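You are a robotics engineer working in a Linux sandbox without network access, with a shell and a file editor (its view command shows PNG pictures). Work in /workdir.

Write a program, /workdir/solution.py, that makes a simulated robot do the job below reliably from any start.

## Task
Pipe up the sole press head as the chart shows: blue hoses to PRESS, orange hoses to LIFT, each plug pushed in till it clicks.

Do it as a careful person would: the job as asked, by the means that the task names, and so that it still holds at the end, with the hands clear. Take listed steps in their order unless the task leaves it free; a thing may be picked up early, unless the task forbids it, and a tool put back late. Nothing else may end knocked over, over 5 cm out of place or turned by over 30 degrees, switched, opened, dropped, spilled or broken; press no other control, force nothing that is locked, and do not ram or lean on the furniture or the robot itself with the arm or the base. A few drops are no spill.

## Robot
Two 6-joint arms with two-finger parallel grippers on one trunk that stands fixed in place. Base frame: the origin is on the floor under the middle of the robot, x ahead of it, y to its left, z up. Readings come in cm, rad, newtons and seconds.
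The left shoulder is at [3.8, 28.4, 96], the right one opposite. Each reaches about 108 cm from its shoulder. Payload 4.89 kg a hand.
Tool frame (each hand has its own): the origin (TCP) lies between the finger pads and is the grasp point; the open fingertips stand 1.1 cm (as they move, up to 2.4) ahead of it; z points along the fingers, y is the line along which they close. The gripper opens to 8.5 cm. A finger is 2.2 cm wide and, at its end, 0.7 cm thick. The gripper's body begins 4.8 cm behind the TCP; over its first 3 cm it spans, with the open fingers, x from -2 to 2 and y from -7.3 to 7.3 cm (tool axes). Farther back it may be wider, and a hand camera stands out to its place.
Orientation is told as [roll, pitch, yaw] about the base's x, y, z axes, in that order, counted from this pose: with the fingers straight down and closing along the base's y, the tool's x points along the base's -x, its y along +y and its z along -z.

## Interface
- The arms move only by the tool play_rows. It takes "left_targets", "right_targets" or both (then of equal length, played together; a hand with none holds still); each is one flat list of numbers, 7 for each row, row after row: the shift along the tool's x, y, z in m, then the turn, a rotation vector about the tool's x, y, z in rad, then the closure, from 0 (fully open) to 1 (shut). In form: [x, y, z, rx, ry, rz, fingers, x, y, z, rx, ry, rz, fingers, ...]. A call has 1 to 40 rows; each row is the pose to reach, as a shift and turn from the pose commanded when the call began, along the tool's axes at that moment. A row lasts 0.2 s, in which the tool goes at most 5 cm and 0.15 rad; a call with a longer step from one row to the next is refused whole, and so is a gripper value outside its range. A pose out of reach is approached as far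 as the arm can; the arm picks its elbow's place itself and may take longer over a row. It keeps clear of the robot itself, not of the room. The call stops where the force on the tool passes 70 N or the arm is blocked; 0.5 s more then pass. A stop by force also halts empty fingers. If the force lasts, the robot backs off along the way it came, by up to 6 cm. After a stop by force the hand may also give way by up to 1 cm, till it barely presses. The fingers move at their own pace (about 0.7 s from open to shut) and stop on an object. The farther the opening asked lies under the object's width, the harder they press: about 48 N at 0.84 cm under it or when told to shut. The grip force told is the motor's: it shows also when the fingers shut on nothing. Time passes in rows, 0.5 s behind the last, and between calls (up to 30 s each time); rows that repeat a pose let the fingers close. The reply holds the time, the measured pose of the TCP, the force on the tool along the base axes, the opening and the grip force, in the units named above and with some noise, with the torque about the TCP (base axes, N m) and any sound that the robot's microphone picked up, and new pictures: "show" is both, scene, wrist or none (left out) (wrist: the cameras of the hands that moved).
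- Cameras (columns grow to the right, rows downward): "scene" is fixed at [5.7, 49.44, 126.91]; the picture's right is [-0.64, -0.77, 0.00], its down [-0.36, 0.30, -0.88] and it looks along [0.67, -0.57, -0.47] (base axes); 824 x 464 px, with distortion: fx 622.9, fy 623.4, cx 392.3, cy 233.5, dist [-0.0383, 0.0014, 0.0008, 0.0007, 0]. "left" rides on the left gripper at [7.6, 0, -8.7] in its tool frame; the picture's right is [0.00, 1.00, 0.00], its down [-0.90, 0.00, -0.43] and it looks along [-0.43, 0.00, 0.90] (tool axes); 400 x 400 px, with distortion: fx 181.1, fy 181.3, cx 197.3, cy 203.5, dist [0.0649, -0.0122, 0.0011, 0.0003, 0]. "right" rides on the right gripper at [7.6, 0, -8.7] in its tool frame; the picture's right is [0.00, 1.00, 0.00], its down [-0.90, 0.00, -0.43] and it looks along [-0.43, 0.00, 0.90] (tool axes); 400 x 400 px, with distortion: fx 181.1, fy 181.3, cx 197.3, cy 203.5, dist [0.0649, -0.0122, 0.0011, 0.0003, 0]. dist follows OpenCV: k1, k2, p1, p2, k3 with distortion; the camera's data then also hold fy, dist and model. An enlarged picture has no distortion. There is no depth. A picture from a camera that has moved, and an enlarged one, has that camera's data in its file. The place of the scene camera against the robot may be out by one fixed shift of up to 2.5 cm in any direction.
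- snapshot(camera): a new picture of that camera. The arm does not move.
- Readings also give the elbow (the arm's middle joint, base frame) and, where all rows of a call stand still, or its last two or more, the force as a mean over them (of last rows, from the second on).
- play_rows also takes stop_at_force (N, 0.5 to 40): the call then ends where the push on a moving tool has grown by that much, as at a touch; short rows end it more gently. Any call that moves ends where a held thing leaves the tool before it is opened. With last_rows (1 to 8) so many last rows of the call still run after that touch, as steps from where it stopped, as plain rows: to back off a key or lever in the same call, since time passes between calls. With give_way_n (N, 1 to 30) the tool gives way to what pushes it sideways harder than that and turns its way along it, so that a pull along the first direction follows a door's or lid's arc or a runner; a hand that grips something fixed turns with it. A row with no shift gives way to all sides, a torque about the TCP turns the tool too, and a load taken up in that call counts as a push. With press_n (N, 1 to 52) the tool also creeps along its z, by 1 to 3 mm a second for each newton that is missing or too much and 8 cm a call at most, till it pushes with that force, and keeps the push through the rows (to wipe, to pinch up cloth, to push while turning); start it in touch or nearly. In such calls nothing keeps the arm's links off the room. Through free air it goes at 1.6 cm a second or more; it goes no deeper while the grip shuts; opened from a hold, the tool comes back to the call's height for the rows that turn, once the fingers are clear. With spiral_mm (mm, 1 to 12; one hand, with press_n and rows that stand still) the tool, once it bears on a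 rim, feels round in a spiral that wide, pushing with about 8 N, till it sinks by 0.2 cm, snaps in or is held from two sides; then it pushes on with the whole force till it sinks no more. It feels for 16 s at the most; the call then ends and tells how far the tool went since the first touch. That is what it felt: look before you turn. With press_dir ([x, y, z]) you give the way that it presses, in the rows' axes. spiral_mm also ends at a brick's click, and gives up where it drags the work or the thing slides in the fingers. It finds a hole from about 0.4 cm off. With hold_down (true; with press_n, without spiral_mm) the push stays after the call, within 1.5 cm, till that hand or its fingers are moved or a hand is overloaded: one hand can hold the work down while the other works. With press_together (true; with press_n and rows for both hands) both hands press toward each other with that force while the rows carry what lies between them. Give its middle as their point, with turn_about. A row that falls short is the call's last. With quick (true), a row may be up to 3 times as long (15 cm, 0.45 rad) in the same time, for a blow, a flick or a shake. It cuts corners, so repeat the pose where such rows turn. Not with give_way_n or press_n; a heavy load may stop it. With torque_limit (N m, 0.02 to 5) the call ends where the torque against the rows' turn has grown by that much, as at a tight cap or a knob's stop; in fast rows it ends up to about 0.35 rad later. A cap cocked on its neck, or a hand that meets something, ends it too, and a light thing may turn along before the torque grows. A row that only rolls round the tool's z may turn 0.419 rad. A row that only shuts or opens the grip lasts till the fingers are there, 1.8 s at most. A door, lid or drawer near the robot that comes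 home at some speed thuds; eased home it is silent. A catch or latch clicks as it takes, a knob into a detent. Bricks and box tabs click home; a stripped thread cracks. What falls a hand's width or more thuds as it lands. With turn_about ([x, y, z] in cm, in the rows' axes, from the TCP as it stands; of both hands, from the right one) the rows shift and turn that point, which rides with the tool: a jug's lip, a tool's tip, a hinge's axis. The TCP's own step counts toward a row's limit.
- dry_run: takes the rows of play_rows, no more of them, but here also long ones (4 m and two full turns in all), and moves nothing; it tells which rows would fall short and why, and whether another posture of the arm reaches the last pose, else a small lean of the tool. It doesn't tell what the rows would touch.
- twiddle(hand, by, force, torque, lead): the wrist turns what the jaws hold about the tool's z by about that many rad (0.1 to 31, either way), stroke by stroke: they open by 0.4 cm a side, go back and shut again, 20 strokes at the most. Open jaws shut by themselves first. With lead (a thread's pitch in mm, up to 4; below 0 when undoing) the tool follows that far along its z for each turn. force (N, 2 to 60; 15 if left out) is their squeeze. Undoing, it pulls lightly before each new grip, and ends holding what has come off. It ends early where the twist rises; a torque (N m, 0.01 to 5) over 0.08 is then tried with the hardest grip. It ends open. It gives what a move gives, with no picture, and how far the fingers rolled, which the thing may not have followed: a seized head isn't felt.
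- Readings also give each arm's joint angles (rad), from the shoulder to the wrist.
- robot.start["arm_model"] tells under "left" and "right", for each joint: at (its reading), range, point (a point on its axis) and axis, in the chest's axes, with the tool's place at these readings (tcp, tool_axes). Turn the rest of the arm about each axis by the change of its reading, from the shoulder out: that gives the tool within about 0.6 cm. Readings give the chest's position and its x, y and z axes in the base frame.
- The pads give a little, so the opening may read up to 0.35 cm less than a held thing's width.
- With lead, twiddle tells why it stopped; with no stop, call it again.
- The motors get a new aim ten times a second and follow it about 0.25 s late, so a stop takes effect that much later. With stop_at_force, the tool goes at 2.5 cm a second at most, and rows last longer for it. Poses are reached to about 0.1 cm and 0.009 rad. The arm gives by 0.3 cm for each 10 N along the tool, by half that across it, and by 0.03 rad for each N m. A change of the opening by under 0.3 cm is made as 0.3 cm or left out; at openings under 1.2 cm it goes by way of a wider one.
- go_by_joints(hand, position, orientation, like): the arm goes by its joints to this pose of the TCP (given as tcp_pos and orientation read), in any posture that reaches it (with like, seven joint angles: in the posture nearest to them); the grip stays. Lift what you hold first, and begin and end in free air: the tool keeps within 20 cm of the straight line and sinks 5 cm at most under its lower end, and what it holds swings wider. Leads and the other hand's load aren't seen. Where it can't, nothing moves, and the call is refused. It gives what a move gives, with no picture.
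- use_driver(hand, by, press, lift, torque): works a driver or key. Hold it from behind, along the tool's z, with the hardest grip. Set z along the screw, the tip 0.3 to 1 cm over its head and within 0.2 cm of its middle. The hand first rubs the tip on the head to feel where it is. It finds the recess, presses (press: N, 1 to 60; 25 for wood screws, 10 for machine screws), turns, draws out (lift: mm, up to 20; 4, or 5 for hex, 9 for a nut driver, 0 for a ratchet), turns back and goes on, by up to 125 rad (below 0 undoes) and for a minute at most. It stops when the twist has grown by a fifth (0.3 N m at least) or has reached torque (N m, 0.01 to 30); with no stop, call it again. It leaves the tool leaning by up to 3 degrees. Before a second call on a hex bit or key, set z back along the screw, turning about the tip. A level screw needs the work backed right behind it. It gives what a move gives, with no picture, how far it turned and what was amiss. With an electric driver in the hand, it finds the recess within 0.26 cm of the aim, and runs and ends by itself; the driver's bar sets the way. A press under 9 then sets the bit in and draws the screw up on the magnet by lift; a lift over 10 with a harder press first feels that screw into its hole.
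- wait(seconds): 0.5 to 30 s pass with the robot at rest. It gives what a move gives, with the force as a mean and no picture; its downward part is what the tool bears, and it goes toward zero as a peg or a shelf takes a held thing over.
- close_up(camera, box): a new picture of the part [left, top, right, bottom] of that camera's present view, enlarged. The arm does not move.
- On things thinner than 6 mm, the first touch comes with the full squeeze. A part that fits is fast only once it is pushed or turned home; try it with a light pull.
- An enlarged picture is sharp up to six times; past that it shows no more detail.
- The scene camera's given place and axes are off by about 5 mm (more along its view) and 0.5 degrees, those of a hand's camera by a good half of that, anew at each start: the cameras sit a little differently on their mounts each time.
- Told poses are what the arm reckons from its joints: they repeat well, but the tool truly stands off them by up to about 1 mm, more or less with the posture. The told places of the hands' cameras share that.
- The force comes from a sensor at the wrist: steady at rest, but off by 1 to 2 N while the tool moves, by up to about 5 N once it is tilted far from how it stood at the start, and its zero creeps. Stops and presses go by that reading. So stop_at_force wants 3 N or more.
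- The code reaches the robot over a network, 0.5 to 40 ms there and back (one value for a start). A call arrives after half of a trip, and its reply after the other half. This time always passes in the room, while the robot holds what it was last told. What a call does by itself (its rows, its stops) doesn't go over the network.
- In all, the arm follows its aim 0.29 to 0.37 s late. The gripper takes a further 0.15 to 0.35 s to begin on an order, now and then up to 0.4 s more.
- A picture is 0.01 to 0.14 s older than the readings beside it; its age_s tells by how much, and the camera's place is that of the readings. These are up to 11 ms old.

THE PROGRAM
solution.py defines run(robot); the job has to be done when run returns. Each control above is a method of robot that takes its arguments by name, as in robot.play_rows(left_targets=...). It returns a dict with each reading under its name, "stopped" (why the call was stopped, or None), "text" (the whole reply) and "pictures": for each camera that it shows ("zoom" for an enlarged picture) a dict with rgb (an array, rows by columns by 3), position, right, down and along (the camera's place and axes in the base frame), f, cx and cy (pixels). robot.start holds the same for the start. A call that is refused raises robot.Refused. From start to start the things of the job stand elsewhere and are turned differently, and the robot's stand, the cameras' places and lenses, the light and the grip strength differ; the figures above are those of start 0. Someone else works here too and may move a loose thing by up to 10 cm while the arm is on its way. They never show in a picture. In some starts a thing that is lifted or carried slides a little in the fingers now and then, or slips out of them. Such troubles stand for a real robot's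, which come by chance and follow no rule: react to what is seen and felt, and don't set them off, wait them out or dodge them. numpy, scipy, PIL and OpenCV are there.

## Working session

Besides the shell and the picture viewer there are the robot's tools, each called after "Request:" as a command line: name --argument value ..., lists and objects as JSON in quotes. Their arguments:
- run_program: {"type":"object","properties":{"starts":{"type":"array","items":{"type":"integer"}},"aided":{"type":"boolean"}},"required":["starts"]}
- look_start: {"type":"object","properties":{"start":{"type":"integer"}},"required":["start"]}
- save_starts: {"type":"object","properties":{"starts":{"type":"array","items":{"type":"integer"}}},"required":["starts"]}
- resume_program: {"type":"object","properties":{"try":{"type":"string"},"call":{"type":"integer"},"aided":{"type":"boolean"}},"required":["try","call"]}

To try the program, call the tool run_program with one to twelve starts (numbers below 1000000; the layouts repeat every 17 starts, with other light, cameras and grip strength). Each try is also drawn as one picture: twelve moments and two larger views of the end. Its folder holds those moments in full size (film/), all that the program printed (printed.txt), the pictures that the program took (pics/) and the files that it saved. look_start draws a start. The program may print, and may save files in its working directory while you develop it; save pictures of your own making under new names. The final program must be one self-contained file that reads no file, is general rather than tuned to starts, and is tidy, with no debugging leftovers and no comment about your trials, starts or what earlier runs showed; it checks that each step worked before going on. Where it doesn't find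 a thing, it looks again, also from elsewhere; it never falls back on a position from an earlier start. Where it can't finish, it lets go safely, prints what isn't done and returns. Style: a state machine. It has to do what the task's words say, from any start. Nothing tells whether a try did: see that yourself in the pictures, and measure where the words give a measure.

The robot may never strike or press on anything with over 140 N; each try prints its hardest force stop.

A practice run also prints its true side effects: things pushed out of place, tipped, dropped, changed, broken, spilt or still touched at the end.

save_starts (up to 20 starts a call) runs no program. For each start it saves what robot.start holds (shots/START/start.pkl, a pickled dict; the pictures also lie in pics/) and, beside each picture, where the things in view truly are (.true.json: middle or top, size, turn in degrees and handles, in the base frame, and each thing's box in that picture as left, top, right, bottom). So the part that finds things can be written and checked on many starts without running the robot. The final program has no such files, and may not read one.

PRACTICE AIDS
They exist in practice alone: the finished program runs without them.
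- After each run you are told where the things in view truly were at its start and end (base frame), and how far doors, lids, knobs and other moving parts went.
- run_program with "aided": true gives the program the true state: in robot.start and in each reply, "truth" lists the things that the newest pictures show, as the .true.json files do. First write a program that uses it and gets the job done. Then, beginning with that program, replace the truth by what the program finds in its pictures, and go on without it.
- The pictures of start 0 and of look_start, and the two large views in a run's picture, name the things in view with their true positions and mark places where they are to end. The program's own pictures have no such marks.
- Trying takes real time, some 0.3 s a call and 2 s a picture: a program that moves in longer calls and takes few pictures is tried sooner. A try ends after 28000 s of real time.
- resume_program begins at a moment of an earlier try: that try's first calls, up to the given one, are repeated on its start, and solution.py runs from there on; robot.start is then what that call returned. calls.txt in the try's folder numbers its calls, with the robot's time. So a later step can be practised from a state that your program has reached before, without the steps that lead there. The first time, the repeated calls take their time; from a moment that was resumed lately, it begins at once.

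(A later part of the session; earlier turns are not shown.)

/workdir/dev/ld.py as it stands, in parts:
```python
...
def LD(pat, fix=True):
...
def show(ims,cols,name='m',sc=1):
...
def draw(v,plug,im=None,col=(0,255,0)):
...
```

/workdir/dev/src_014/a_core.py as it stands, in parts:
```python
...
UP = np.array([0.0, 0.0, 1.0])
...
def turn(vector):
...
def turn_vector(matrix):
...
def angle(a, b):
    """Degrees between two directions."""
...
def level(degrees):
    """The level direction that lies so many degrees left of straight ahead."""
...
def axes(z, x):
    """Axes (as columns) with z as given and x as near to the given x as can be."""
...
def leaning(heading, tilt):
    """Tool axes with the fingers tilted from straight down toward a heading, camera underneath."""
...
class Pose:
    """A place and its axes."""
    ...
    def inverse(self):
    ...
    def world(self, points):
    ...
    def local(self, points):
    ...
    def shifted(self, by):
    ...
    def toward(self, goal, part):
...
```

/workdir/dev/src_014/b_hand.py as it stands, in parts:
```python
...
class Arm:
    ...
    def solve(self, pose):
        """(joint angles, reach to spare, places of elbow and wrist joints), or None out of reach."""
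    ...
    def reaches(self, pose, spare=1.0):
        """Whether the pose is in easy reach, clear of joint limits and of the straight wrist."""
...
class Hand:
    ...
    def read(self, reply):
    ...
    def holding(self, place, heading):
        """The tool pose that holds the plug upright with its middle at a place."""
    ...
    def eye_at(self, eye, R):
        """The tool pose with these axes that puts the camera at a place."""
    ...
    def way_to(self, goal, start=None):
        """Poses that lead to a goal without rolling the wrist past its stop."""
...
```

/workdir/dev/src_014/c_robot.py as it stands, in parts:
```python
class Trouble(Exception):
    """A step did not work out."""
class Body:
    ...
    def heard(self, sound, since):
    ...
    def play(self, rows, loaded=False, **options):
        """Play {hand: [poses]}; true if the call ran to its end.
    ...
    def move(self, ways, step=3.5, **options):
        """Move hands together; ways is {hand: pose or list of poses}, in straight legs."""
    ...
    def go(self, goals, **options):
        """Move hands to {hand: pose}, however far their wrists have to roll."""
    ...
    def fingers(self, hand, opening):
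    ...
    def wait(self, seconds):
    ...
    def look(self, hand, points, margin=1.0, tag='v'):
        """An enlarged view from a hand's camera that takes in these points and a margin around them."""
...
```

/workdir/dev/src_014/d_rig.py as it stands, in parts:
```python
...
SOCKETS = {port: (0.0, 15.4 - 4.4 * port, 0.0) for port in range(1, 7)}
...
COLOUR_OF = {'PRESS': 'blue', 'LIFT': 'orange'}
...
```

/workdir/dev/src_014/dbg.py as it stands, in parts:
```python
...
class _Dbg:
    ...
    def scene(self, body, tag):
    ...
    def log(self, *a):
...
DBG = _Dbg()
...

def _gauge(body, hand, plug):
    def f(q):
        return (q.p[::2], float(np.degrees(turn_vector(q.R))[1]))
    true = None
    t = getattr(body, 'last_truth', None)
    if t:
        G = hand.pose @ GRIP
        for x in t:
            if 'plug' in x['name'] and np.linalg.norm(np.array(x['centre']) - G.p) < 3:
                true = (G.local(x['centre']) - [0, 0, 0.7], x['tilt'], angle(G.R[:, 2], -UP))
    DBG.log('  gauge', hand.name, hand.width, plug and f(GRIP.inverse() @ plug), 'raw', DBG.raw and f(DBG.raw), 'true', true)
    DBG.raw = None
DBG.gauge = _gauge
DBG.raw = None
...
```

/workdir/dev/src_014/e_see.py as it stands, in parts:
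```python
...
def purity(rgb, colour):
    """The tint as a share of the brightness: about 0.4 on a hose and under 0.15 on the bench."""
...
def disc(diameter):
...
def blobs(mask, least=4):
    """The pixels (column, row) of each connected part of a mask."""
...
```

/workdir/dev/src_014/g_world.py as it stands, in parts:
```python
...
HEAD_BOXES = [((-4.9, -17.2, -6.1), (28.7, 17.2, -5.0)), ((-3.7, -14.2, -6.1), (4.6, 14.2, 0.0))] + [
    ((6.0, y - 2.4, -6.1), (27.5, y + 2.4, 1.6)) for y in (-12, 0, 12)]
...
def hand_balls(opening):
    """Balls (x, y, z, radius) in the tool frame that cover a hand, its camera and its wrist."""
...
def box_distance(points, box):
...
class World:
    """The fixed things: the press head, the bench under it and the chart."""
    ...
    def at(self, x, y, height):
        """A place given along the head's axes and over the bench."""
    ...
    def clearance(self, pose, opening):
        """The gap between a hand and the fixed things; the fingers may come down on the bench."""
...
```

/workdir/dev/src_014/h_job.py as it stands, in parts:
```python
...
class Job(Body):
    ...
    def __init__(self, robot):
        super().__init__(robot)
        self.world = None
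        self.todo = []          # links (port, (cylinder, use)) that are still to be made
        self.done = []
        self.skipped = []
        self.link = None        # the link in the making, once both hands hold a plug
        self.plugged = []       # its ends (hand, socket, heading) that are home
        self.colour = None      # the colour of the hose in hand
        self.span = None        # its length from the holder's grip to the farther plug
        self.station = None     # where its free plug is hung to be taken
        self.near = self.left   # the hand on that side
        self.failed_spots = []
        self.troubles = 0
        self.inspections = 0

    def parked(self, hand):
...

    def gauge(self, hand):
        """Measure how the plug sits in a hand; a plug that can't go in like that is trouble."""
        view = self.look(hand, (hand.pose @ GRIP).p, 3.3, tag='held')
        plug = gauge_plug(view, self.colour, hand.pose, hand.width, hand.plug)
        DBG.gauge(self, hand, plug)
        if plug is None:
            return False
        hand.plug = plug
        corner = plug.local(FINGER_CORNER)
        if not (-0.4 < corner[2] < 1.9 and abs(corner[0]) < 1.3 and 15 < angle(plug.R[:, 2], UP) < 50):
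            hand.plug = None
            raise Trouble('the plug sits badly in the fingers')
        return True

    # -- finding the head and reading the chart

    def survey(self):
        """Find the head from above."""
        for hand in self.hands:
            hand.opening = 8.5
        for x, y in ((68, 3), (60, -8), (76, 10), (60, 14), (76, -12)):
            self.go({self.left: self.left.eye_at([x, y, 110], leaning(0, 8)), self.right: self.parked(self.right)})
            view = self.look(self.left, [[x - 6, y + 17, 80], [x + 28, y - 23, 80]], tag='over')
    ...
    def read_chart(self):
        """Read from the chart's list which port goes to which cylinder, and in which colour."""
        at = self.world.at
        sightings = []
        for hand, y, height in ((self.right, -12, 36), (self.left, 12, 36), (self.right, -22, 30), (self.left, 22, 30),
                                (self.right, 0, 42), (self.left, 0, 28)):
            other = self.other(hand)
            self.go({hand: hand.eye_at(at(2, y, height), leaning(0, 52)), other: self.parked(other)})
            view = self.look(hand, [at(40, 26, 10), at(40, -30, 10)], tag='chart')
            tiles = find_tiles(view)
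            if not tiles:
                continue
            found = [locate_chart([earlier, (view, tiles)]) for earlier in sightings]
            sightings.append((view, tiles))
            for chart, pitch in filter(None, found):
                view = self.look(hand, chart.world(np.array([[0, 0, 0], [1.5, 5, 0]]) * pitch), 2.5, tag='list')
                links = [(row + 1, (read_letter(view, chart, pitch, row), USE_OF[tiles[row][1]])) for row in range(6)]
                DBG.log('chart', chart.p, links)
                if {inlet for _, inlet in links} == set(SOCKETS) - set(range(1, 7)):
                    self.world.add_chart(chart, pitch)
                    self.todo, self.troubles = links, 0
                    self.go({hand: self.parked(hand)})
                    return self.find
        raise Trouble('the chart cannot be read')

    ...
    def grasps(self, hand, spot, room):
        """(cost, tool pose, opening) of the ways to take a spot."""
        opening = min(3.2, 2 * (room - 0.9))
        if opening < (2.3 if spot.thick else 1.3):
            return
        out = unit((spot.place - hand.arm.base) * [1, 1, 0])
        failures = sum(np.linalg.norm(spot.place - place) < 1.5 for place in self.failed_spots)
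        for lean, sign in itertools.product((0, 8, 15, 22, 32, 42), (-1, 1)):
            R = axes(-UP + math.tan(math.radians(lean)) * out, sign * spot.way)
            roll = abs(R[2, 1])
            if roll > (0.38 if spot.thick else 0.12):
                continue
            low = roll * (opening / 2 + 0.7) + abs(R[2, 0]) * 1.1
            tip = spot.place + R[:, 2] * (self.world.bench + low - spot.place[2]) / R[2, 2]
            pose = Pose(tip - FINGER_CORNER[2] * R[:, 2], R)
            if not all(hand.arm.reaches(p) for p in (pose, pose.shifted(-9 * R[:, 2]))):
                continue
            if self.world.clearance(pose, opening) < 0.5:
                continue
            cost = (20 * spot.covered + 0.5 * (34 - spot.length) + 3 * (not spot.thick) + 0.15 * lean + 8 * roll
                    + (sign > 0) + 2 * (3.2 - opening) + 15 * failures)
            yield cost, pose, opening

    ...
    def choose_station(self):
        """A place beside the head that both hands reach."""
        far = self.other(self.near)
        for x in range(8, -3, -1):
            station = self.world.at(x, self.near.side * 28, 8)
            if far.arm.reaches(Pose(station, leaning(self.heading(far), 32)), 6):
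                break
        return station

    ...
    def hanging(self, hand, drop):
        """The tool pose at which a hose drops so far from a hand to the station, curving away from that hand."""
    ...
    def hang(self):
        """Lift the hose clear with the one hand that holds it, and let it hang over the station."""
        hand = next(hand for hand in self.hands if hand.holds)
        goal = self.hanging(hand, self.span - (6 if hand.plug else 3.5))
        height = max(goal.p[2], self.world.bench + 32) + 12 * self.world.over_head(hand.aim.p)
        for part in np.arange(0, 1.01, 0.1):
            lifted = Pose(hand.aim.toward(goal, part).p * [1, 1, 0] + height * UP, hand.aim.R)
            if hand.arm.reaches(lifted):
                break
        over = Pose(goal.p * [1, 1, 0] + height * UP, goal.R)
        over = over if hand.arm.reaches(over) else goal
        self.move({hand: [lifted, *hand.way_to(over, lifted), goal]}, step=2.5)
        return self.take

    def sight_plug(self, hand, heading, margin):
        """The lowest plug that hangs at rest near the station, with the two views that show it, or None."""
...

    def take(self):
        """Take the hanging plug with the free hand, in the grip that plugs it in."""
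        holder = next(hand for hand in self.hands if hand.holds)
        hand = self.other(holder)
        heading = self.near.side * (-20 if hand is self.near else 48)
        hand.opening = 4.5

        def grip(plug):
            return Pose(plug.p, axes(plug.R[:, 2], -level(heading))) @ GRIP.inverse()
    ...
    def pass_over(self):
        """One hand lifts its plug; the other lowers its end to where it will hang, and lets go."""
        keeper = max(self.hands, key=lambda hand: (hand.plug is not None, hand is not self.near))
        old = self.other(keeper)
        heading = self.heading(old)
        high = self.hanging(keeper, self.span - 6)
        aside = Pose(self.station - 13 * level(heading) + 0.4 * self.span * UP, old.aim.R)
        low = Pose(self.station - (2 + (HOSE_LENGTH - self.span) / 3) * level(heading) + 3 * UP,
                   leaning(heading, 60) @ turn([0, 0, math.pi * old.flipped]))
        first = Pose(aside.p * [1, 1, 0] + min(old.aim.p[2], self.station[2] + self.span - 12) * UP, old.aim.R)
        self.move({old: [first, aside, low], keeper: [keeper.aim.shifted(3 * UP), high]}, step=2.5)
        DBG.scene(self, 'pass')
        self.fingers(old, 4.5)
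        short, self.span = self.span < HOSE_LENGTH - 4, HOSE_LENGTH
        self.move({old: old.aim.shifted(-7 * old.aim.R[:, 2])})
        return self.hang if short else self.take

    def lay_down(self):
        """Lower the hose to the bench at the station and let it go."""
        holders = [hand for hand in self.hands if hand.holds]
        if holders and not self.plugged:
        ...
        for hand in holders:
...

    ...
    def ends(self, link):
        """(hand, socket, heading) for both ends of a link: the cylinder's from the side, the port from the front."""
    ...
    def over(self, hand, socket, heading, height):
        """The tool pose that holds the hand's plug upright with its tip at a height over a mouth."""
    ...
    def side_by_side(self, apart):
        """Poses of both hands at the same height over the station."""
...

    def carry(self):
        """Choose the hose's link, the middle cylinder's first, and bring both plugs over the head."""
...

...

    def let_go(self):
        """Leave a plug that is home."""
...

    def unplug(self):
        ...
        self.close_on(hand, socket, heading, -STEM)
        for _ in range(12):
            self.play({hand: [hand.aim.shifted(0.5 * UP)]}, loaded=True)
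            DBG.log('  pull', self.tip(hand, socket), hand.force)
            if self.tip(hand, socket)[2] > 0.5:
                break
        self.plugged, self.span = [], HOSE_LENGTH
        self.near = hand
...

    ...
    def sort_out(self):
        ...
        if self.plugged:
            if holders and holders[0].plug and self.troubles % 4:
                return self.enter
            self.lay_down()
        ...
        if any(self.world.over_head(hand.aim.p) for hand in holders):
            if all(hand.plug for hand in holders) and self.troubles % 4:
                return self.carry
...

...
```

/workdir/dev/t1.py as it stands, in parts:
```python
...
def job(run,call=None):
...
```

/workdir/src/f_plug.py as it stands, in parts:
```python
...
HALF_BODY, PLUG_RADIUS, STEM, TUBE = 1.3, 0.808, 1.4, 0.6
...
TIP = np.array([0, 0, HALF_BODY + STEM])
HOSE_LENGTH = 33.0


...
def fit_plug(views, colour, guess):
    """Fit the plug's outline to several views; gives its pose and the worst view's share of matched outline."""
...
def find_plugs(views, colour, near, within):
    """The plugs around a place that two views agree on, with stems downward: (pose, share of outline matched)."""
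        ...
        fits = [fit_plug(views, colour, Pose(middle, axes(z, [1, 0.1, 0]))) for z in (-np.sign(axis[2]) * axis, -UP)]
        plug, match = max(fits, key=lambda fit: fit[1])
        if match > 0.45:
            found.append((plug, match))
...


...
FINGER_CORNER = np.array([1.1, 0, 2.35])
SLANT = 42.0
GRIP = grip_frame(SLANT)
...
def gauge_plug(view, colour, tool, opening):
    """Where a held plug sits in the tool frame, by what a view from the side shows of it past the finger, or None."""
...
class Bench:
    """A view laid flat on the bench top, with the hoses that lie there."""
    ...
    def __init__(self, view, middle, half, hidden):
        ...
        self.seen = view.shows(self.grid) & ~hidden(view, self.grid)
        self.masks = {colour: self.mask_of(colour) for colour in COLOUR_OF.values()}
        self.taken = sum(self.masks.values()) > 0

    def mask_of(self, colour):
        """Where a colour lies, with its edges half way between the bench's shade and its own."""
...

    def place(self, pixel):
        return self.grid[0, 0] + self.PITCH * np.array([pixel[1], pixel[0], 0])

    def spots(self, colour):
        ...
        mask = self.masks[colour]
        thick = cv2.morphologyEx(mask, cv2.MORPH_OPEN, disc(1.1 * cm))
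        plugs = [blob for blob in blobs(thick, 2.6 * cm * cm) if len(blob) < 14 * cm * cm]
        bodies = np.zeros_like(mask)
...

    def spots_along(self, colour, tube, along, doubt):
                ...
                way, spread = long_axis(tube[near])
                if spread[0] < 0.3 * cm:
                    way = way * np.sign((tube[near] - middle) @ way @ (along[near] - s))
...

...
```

View /workdir/view/m.png

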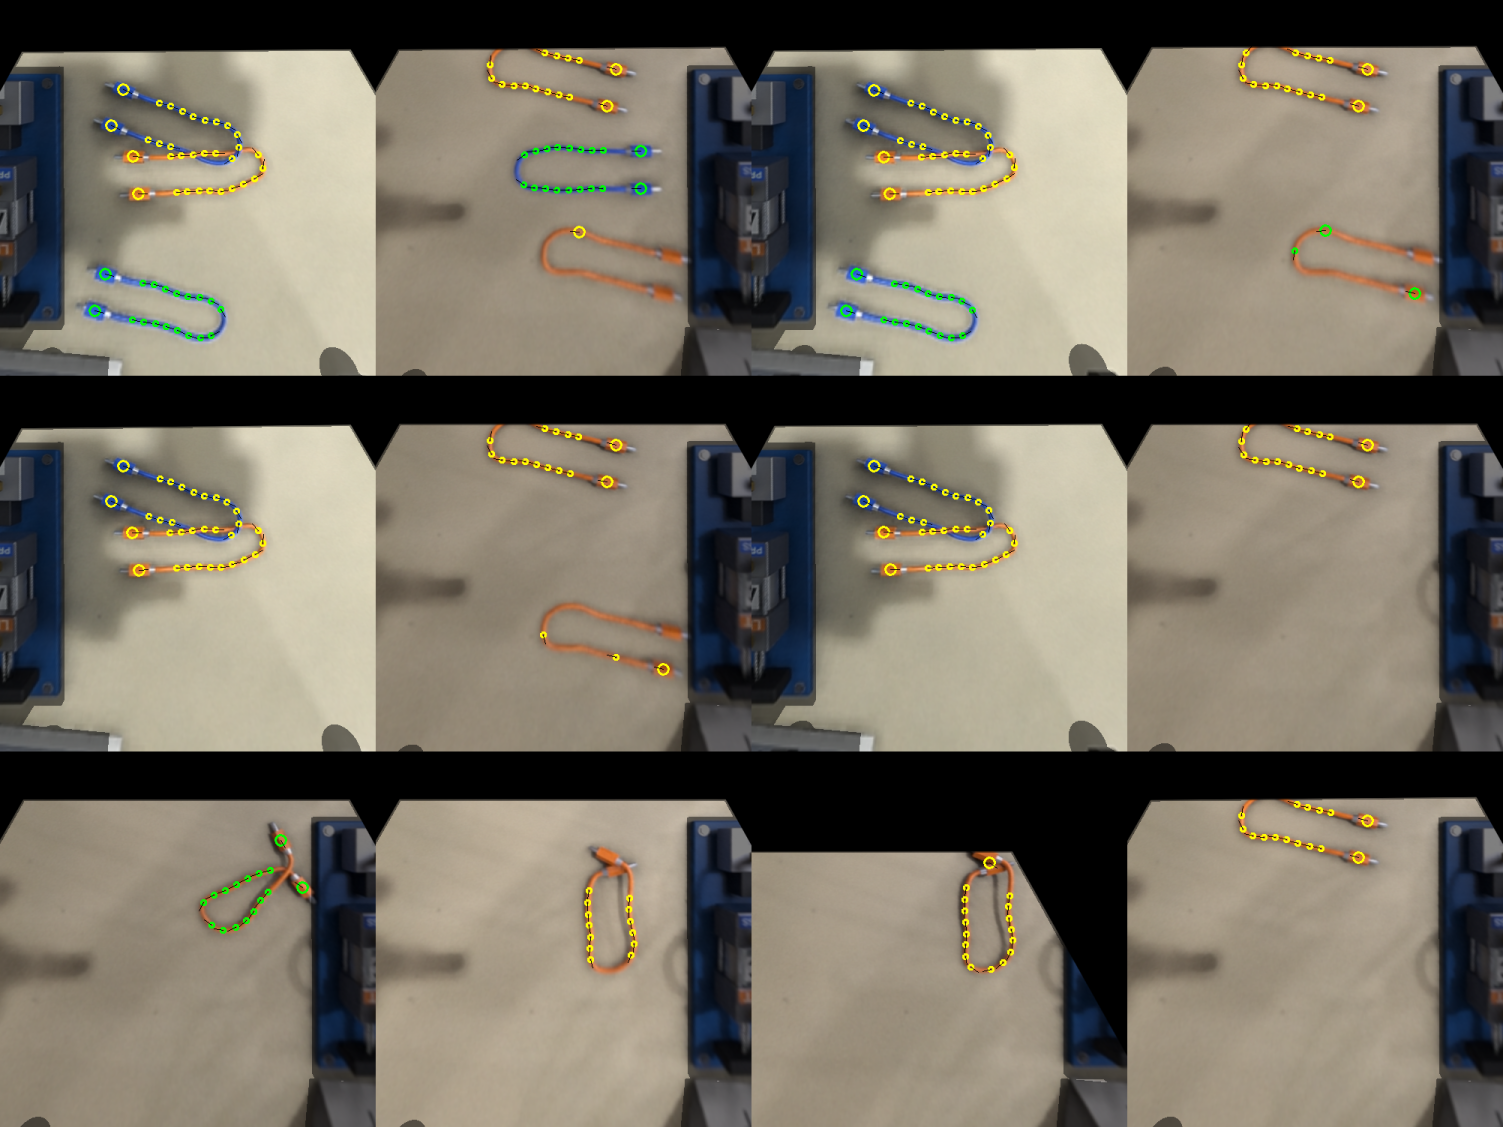

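```bash
cd /workdir/dev; cat > t2.py <<'P'
from t1 import *
j=job('014_start2'); ims=[]
for v in LD('014_start2/d/01[23]_bench*')+LD('014_start2/d/055_bench*')+LD('014_start2/d/195_bench*')+LD('014_start2/d/056_pick*')+LD('014_start0/d/01[12]_bench*')+LD('014_start0/d/013_pick*'):
    s=1 if v.hand=='left' else -1
    b=Bench(v,j.world.at(11,s*34,0),25,j.world.hidden); im=0
    for k,c in enumerate(('orange','blue')):
        pure=purity(cv2.GaussianBlur(b.rgb,(0,0),0.7),c); base=np.median(pure[b.seen])
        am=cv2.GaussianBlur(np.maximum(pure-base,0)*b.seen,(0,0),6); m=b.masks[c]>0
        if m.sum()<50: continue
        ref=np.percentile(am[m],50); print(v.name,c,'base %.2f top %.2f ref %.3f max %.3f'%(base,pure[m].max(),ref,am[m].max()))
        r=am/ref*m
        im=im+np.dstack([r>1.3,r>1.5,(r>1.7)|(m&(r<=1.3))])*255
    ims.append(im)
show(ims,4,sc=0.75)
P
python3 t2.py
```

```text
012_bench_l orange base 0.03 top 0.46 ref 0.154 max 0.323
012_bench_l blue base -0.14 top 0.53 ref 0.292 max 0.569
013_bench_r orange base 0.07 top 0.45 ref 0.143 max 0.275
013_bench_r blue base -0.17 top 0.53 ref 0.304 max 0.570
055_bench_r orange base 0.07 top 0.46 ref 0.144 max 0.280
195_bench_r orange base 0.07 top 0.47 ref 0.148 max 0.296
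056_pick_r orange base 0.07 top 0.46 ref 0.166 max 0.290
011_bench_l orange base 0.02 top 0.46 ref 0.161 max 0.338
011_bench_l blue base -0.09 top 0.55 ref 0.406 max 0.539
012_bench_r orange base 0.01 top 0.43 ref 0.168 max 0.341
012_bench_r blue base -0.09 top 0.54 ref 0.268 max 0.510
013_pick_l orange base 0.03 top 0.39 ref 0.126 max 0.147
013_pick_l blue base -0.09 top 0.54 ref 0.272 max 0.483
```

View /workdir/view/m.png

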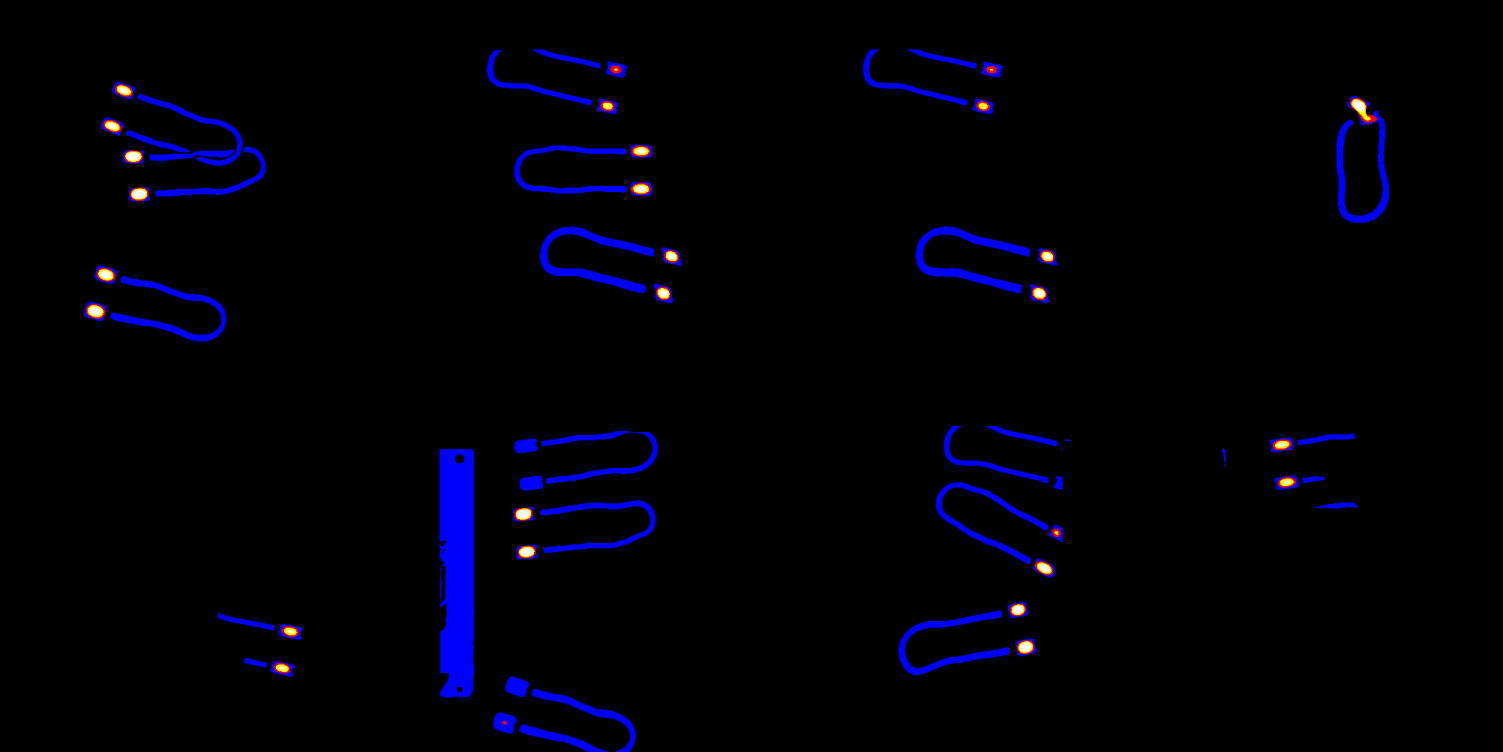

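```bash
cd /workdir/src; python3 - <<'P'
s=open('f_plug.py').read()
s=s.replace('''        self.masks = {colour: self.mask_of(colour) for colour in COLOUR_OF.values()}
''','''        self.masks, self.thick = {}, {}
        for colour in COLOUR_OF.values():
            self.masks[colour], self.thick[colour] = self.masks_of(colour)
''')
a=s.index("    def mask_of"); b=s.index("    def place(self, pixel)")
s=s[:a]+'''    def masks_of(self, colour):
        """Where a colour lies, and where there is as much of it as on a plug."""
        cm = 1 / self.PITCH
        pure = purity(cv2.GaussianBlur(self.rgb, (0, 0), 0.7), colour)
        base = np.median(pure[self.seen])
        mask = ((pure > np.maximum((base + cv2.dilate(pure, disc(cm))) / 2, 0.2)) & self.seen).astype(np.uint8)
        if not mask.any():
            return mask, mask
        full = np.percentile(pure[mask > 0], 97)
        amount = cv2.GaussianBlur(np.maximum(pure - base, 0) * self.seen, (0, 0), 0.6 * cm) / (full - base)
        core = cv2.dilate((amount > 0.56).astype(np.uint8), disc(1.9 * cm))
        return mask, cv2.morphologyEx(mask & core, cv2.MORPH_OPEN, disc(1.1 * cm))

'''+s[b:]
s=s.replace('''        thick = cv2.morphologyEx(mask, cv2.MORPH_OPEN, disc(1.1 * cm))
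        plugs = [blob for blob in blobs(thick, 2.6 * cm * cm)''','''        plugs = [blob for blob in blobs(self.thick[colour], 2.6 * cm * cm)''')
open('f_plug.py','w').write(s)
P
cd ../dev; python3 t1.py >/dev/null
```

```text
(no output)
```

View /workdir/view/m.png

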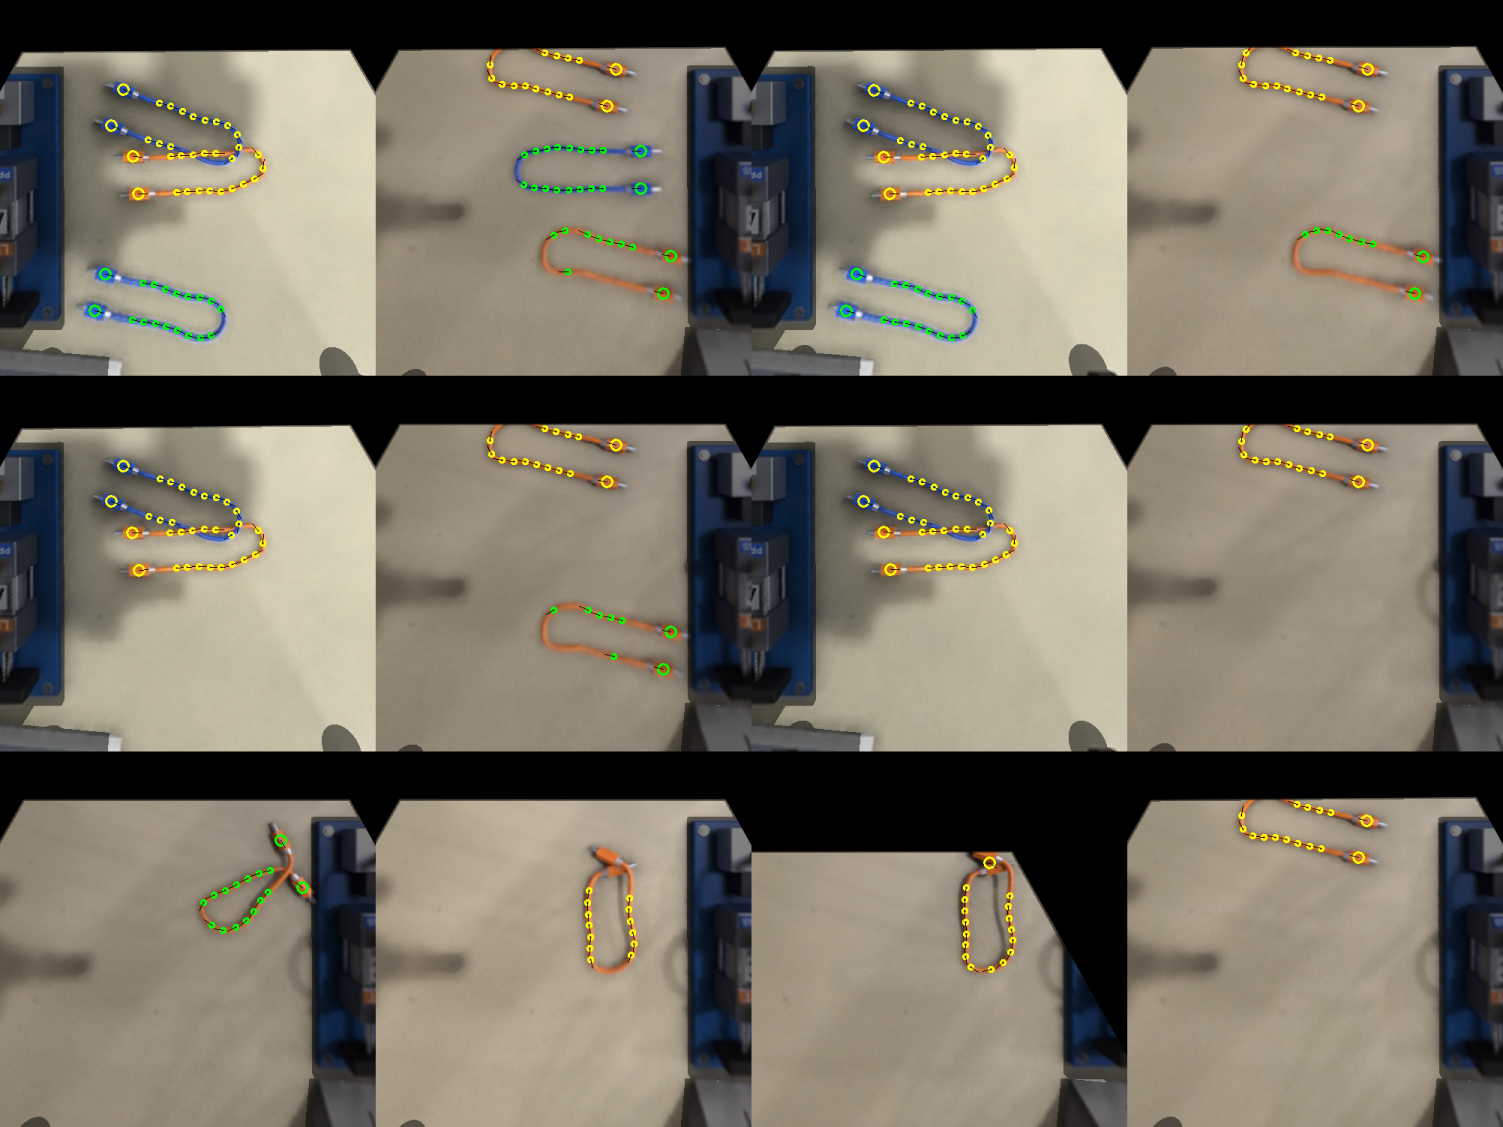

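```bash
cd /workdir/src; python3 - <<'P'
s=open('f_plug.py').read()
s=s.replace("if spread[0] < 0.3 * cm:","if spread[0] < 0.36 * cm:")
s=s.replace('''        plug, match = max(fits, key=lambda fit: fit[1])
        if match > 0.45:''','''        if max(match for _, match in fits) < 0.55:
            fits += [fit_plug(views, colour, Pose(middle, axes(1.4 * level(a) - UP, UP))) for a in range(0, 360, 60)]
        plug, match = max(fits, key=lambda fit: fit[1])
        if plug.R[2, 2] > 0:
            plug = Pose(plug.p, plug.R @ turn([math.pi, 0, 0]))
        if match > 0.45:''')
open('f_plug.py','w').write(s)

s=open('h_job.py').read()
s=s.replace("HOSE_LENGTH = 33.0\n","")
s=s.replace("        self.skipped = []\n","")
a=s.index("    def gauge(self, hand):"); b=s.index("    # -- finding the head and reading the chart")
s=s[:a]+s[b:]
s=s.replace("20 * spot.covered + 0.5 * (34 - spot.length)","12 * spot.doubt + 0.8 * (HOSE_LENGTH - spot.length)")
s=s.replace("leaning(self.heading(far), 32)), 6)","leaning(self.heading(far), SLANT - 4)), 6)")
s=s.replace("self.span - (6 if hand.plug else 3.5))","self.span - (6 if hand.plug else 2.5))")

a=s.index("    def take(self):"); b=s.index("    def lay_down(self):")
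s=s[:a]+'''    def grip_on(self, hand, plug, heading):
        """The tool pose that takes a hanging plug clear of its hose and nearest to a heading, or None."""
        hose = plug.world([0, 0, -4]) + np.arange(0, 20)[:, None] * UP
        balls = hand_balls(hand.opening)
        balls = balls[balls[:, 2] < -6]
        for aside in (0, 15, -15, 30, -30, 50, -50, 70, -70):
            R = axes(plug.R[:, 2], -level(heading)) @ turn([0, 0, math.radians(aside)])
            pose = Pose(plug.p, R) @ GRIP.inverse()
            gaps = np.linalg.norm(pose.local(hose)[:, None] - balls[:, :3], axis=2) - balls[:, 3]
            if (gaps.min() > 1.2 and self.world.clearance(pose, hand.opening) > 0.5
                    and all(hand.arm.reaches(pose.shifted(back * R[:, 0])) for back in (0, 9))):
                return pose
        return None

    def take(self):
        """Take the hanging plug with the free hand, in the grip that plugs it in."""
        holder = next(hand for hand in self.hands if hand.holds)
        hand = self.other(holder)
        heading = self.near.side * (-20 if hand is self.near else 48)
        hand.opening = 4.5
        for attempt in range(4):
            plug, views = self.sight_plug(hand, heading, 13 + 3 * attempt) or (None, None)
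            off = plug.p - self.station if plug else np.array([0, 0, (-5, 10, -5, 0)[attempt]])
            grip = plug and np.linalg.norm(off[:2]) < 7 and -3 < off[2] < 8 and self.grip_on(hand, plug, heading)
            if grip:
                break
            shifts = [-off * [part, part, 1] + 2 * attempt * UP * (plug is not None) for part in (1, 0.7, 0.4, 0)]
            shifts = [shift for shift in shifts if holder.arm.reaches(holder.aim.shifted(shift))]
            if shifts:
                self.move({holder: holder.aim.shifted(shifts[0])}, step=1.0)
        else:
            self.lay_down()
            raise Trouble('the hanging plug cannot be taken')
        back = (grip @ GRIP).R[:, 0]
        self.move({hand: hand.way_to(grip.shifted(9 * back + 2 * UP)) + [grip.shifted(5 * back + UP)]})
        for _ in range(3):
            better, match = fit_plug(views + [self.look(hand, plug.p, 3.5, tag='pre')], self.colour, plug)
            DBG.log('  pre', better.p - plug.p, better.R[:, 2], match, 'tilt', angle(grip.R[:, 2], -UP), 'aside', angle(back * [1, 1, 0], -level(heading)))
            if match > 0.35:
                break
            self.wait(1.3)
        else:
            raise Trouble('the hanging plug does not keep still')
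        self.move({hand: Pose(better.p, axes(better.R[:, 2], back)) @ GRIP.inverse()}, step=1.5)
        self.look(hand, better.p, 3.5, tag='at')
        self.fingers(hand, 0)
        if not 1.2 < hand.width < 1.8:
            self.fingers(hand, 4.5)
            raise Trouble('the fingers missed the plug')
        hand.holds, hand.flipped, hand.plug = True, False, GRIP
        self.look(hand, better.p, 3.5, tag='held'); DBG.gauge(self, hand, None)
        DBG.log('  drop', holder.pose.p - better.p)
        return self.carry if holder.plug else self.pass_over

    def pass_over(self):
        """One hand lifts its plug; the other lowers its end to where it will hang, and lets go."""
        keeper = max(self.hands, key=lambda hand: (hand.plug is not None, hand is not self.near))
        old = self.other(keeper)
        heading = self.heading(old)
        span = min(self.span, np.linalg.norm(old.aim.p - keeper.aim.p) + 3) if self.hung else self.span
        high = self.hanging(keeper, span - 6)
        aside = Pose(self.station - 13 * level(heading) + 0.4 * span * UP, old.aim.R)
        low = Pose(self.station - (2 + (HOSE_LENGTH - span) / 3) * level(heading) + 5 * UP,
                   leaning(heading, 60) @ turn([0, 0, math.pi * old.flipped]))
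        first = Pose(aside.p * [1, 1, 0] + min(old.aim.p[2], self.station[2] + span - 12) * UP, old.aim.R)
        self.move({old: [first, aside, low], keeper: [keeper.aim.shifted(3 * UP), high]}, step=2.5)
        DBG.scene(self, 'pass')
        self.fingers(old, 4.5)
        self.span = HOSE_LENGTH
        self.move({old: old.aim.shifted(-7 * old.aim.R[:, 2])})
        return self.hang if span < HOSE_LENGTH - 3 else self.take

'''.replace("        span = min(self.span, np.linalg.norm(old.aim.p - keeper.aim.p) + 3) if self.hung else self.span\n","        span = self.span\n").replace("        DBG.log('  drop', holder.pose.p - better.p)\n","        DBG.log('  drop', holder.pose.p - better.p)\n        if not holder.plug:\n            self.span = min(np.linalg.norm(holder.pose.p - better.p) + 2, HOSE_LENGTH)\n")+s[b:]

a=s.index("    def carry(self):"); b=s.index("    def let_go(self):")
s=s[:a]+'''    def gauging(self):
        """Poses of both hands in which the next plug is over its socket, and the other hand sees it from the side."""
        (outer, inlet, heading), (inner, port, inner_heading) = self.ends(self.link)
        if self.plugged:
            held = self.over(inner, port, inner_heading, 11)
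            sight = -80 * outer.side
            eye = (held @ inner.plug).p - 23 * level(sight) + UP
            return {inner: held, outer: outer.eye_at(eye, leaning(sight, 55))}
        held = self.over(outer, inlet, heading, 14)
        place = (held @ outer.plug).p + 15 * level(-135 * outer.side)
        return {outer: held, inner: inner.holding(place, -5 * outer.side)}

    def carry(self):
        """Choose the hose's link, the middle cylinder's first, and bring both plugs over the head."""
        links = [link for link in self.todo if COLOUR_OF[link[1][1]] == self.colour]
        self.link = min(links, key=lambda link: (abs(SOCKETS[link[1]][1]), self.near.side * SOCKETS[link[1]][1]))
        DBG.log('link', self.link)
        ways = {hand: [pose.shifted(3 * UP)] for hand, pose in self.gauging().items()}
        lower, upper = sorted(self.hands, key=lambda hand: hand.aim.p[2])
        if upper.aim.p[2] > lower.aim.p[2] + 12:
            level_poses = self.side_by_side(18)
            away = level(self.heading(lower)) * -8 + 6 * UP
            ways[lower][:0] = [lower.aim.shifted(away), level_poses[lower]]
            ways[upper][:0] = [upper.aim, level_poses[upper]]
        self.move(ways, step=2.5)
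        return self.gauge

    def gauge(self):
        """Measure with the other hand's camera how the next plug sits in the fingers."""
        hand = self.ends(self.link)[len(self.plugged)][0]
        other = self.other(hand)
        if not other.holds:
            other.opening = 8.5
        for shift in (0, 2.5, -2.5):
            poses = self.gauging()
            self.go({hand: poses[hand].shifted(abs(shift) * UP), other: poses[other].shifted(shift * UP)}, step=2.5)
            tool = other.head @ hand.head.inverse() @ hand.pose
            view = self.look(other, (tool @ GRIP).world([0, 0, 0.5]), 4, tag='side')
            plug = gauge_plug(view, self.colour, tool, hand.width)
            DBG.gauge(self, hand, plug, tool)
            if plug:
                corner = plug.local(FINGER_CORNER)
                if -0.7 < corner[2] < 2.0 and abs(corner[0]) < 1.4 and -22 < angle(plug.R[:, 2], UP) - SLANT < 15:
                    hand.plug = plug
                    return self.enter
        hand.plug = None
        raise Trouble('a plug sits badly in the fingers')

    def enter(self):
        """Set the next plug's stem into its mouth."""
        hand, socket, heading = self.ends(self.link)[len(self.plugged)]
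        other = self.other(hand)
        ahead, aside = ((0, 0), (0, 0), (0.3, 0), (-0.3, 0), (0, 0.25), (0, -0.25))[self.troubles % 6]
        off = ahead * level(heading) + aside * level(heading + 90)
        if other.holds:
            clear = Pose(other.aim.p * [1, 1, 0] + (self.world.head.p[2] + 17) * UP, other.aim.R)
        else:
            clear = other.aim.shifted(-4 * other.aim.R[:, 2] + 4 * UP)
        self.move({hand: [self.over(hand, socket, heading, height) for height in (8, 2)], other: clear}, step=2)
        self.move({hand: self.over(hand, socket, heading, 0.7).shifted(off)}, step=0.7)
        self.look(hand, hand.head.world(SOCKETS[socket]) + 2 * UP, 3.5, tag='hover'); DBG.gauge(self, hand, None)
        self.rest_force = hand.force
        self.move({hand: self.over(hand, socket, heading, -1.0).shifted(off)}, step=0.2, stop_at_force=6)
        DBG.log('enter', hand.name, socket, 'down', self.tip(hand, socket), hand.force - self.rest_force)
        if self.tip(hand, socket)[2] > -0.3:
            way = [float(v) for v in hand.aim.R.T @ -UP]
            self.play({hand: [hand.aim] * 2}, press_n=8, spiral_mm=4, press_dir=way)
            DBG.log('  spiral', self.tip(hand, socket), hand.force - self.rest_force, self.reply['stopped'], self.reply['t'])
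        tip = self.tip(hand, socket)
        if -1.25 < tip[2] < -0.3 and np.linalg.norm(tip[:2]) < 0.75:
            return self.push
        self.look(hand, hand.head.world(SOCKETS[socket]) + 2 * UP, 3.5, tag='missed')
        self.draw_out(hand)
        raise Trouble(f'the plug does not find socket {socket}')

    def draw_out(self, hand):
        """Lift a plug straight up out of its socket, in steps that take up the load slowly."""
        start = hand.pose
        for rise in np.arange(0, 6.1, 0.75):
            self.play({hand: [start.shifted(rise * UP)]}, loaded=True)
            if hand.pose.p[2] > start.p[2] + 2.5:
                break
        hand.aim = hand.pose

    def push(self):
        """Push the entered plug down in small steps till it clicks, and rock it where it binds."""
        hand, socket, heading = end = self.ends(self.link)[len(self.plugged)]
        since = len(self.sounds) - 2
        if hand.plug.local(FINGER_CORNER)[2] > 1.2 and not self.heard('snap', since):
            depth = self.tip(hand, socket)[2]
            self.fingers(hand, 2.2)
            self.close_on(hand, socket, heading, depth)
        home = hand.pose.p
        rocks = [(30, 4), (30, -8), (30, 4), (39, -8), (39, 16), (39, -8), (47, 5), (47, -10), (47, 5)]
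        for _ in range(28):
            force = hand.force - self.rest_force
            if self.heard('snap', since) or not rocks or self.tip(hand, socket)[2] < -STEM - 0.8:
                break
            aim = hand.aim.shifted((0.7 * (home - hand.pose.p) + 0.015 * force) * [1, 1, 0])
            if force[2] < rocks[0][0]:
                self.play({hand: [aim.shifted(-0.45 * UP)]}, loaded=True)
            else:
                stem = hand.plug @ Pose(TIP - [0, 0, 0.5], np.eye(3))
                rocked = aim @ stem @ Pose(np.zeros(3), turn([0, math.radians(rocks.pop(0)[1]), 0])) @ stem.inverse()
                home = home + rocked.p - aim.p
                self.play({hand: [aim.toward(rocked, (i + 1) / 4) for i in range(4)]}, loaded=True)
            DBG.log('  push', self.tip(hand, socket), hand.force - self.rest_force, hand.width, len(rocks))
        self.move({hand: hand.pose}, loaded=True)
        if self.heard('snap', since):
            self.plugged.append(end)
            return self.let_go
        self.look(hand, hand.head.world(SOCKETS[socket]) + 2 * UP, 3.5, tag='nosnap'); DBG.gauge(self, hand, None)
        self.draw_out(hand)
        raise Trouble(f'the plug does not click in socket {socket}')

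    def close_on(self, hand, socket, heading, depth):
        """Grip the plug that stands in a socket with its tip at a depth."""
        if not self.move({hand: self.over(hand, socket, heading, depth)}, step=0.5, stop_at_force=8):
            raise Trouble(f'the fingers met something at socket {socket}')
        self.fingers(hand, 0)
        if not 1.2 < hand.width < 1.8:
            self.fingers(hand, 2.8)
            raise Trouble(f'the fingers missed the plug in socket {socket}')
        hand.holds, hand.flipped, hand.plug = True, False, GRIP

'''+s[b:]
s=s.replace('''        self.go({hand: self.parked(hand)})
        return self.enter if self.plugged else self.find
''','''            self.go({hand: self.parked(hand)})
        return self.gauge if self.plugged else self.find
''')
s=s.replace('''        for _ in range(12):
            self.play({hand: [hand.aim.shifted(0.5 * UP)]}, loaded=True)
            DBG.log('  pull', self.tip(hand, socket), hand.force)
            if self.tip(hand, socket)[2] > 0.5:
                break
''','''        self.draw_out(hand)
''')
s=s.replace('''            if holders and holders[0].plug and self.troubles % 4:
                return self.enter''','''            if holders and holders[0].plug and self.troubles % 6:
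                return self.gauge''')
s=s.replace("if all(hand.plug for hand in holders) and self.troubles % 4:","if all(hand.plug for hand in holders) and self.troubles % 6:")
open('h_job.py','w').write(s)

s=open('dbg.py').read()
a=s.index("def _gauge"); b=s.index("DBG.gauge = _gauge")
s=s[:a]+'''def _gauge(body, hand, plug, tool=None):
    def f(q):
        return (q.world([0, 0, 0.7])[::2] - [0, 0.7], float(np.degrees(turn_vector(q.R))[1]))
    true = None
    t = getattr(body, 'last_truth', None)
    if t:
        G = hand.pose @ GRIP
        for x in t:
            if 'plug' in x['name'] and np.linalg.norm(np.array(x['centre']) - G.p) < 3:
                true = (G.local(x['centre']) - [0, 0, 0.7], x['tilt'], angle(G.R[:, 2], -UP))
    DBG.log('  gauge', hand.name, hand.width, plug and f(GRIP.inverse() @ plug), 'score', DBG.raw, 'true', true)
    if tool:
        with open(f'd/{DBG.n:03d}_tool.pk', 'wb') as o: _pk.dump((tool.p, tool.R, hand.width, true), o)
    DBG.raw = None
'''+s[b:]
open('dbg.py','w').write(s)
P
cd ../dev; cat > t3.py <<'P'
from t1 import *
j=job('014_start2'); ims=[]
V=LD('014_start2/d/1[67]?_hang*')
for a,b in ((0,1),(1,2),(2,3),(4,5),(5,6),(8,9),(9,10),(12,13)):
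    t=time.time(); f=find_plugs([V[a],V[b]],'orange',j.station,22); print(V[a].name,V[b].name,[(p.p-j.station,p.R[:,2],round(m,2)) for p,m in f],round(time.time()-t,1))
    for p,m in f:
        j.left.opening=4.5; g=j.grip_on(j.left,p,-48); print('   grip', g and (g.R[:,2],g.R[:,1]))
    for v in (V[a],V[b]):
        im=v.rgb
        for p,m in f: im=draw(v,p)
        ims.append(im)
show(ims,6,sc=0.62)
# reach of the gauging / insertion poses
for hx in (68.5,73.5):
  for hy in (-5,5):
   for yaw in (-6,6):
    H=Pose([hx,hy,80.1],turn([0,0,math.radians(yaw)])); j.world=World(H)
    for h in j.hands: h.head=H; h.plug=GRIP
    for link in ((1,('A','PRESS')),(2,('B','PRESS')),(3,('A','LIFT')),(4,('C','PRESS')),(5,('B','LIFT')),(6,('C','LIFT'))):
        j.link=link
        for pl in ([],[1]):
            j.plugged=pl
            for h,p in j.gauging().items():
                if not all(h.arm.reaches(p.shifted(d*UP)) for d in(-2.5,3)): print(hx,hy,yaw,link,pl,h.name,h.arm.solve(p) and h.arm.solve(p)[:2])
        for h,so,he in j.ends(link):
            p=j.over(h,so,he,-1.4)
            if not h.arm.reaches(p): print('seat',hx,hy,link,h.name)
            if hx==68.5 and hy==5 and yaw==6: print(so, round(j.world.clearance(p,1.4),2), round(min(box_distance(H.local(p.world(b[:3])),x)-b[3] for b in hand_balls(1.4)[12:] for x in HEAD_BOXES),2))
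P
python3 t3.py
```

```text
161_hang_l 162_hang_l [] 0.0
162_hang_l 163_hang_l [] 0.0
163_hang_l 164_hang_l [] 0.0
165_hang_l 166_hang_l [] 0.0
166_hang_l 167_hang_l [] 0.0
169_hang_l 170_hang_l [] 0.0
170_hang_l 171_hang_l [] 0.0
173_hang_l 174_hang_l [] 0.0
('A', 'PRESS') 0.59 3.02
1 0.59 3.02
('B', 'PRESS') 0.59 2.06
2 0.59 3.02
('A', 'LIFT') 0.59 3.02
3 0.59 3.02
('C', 'PRESS') 0.59 3.02
4 0.59 3.02
('B', 'LIFT') 0.59 2.06
5 0.59 3.02
('C', 'LIFT') 0.59 3.02
6 0.59 3.02
73.5 -5 -6 (3, ('A', 'LIFT')) [] left (array([ 0.07,  1.12,  0.  ,  0.37,  1.56,  0.84, -1.47]), np.float64(1.4250116935788384))
73.5 -5 -6 (5, ('B', 'LIFT')) [] left None
73.5 -5 6 (5, ('B', 'LIFT')) [] left (array([ 0.17,  1.2 ,  0.  ,  0.23,  1.59,  0.85, -1.35]), np.float64(0.5606065471553023))
73.5 5 6 (6, ('C', 'LIFT')) [] right (array([ 0.07,  1.12,  0.  ,  0.37,  1.56,  0.84, -1.47]), np.float64(1.4138541902010502))
```

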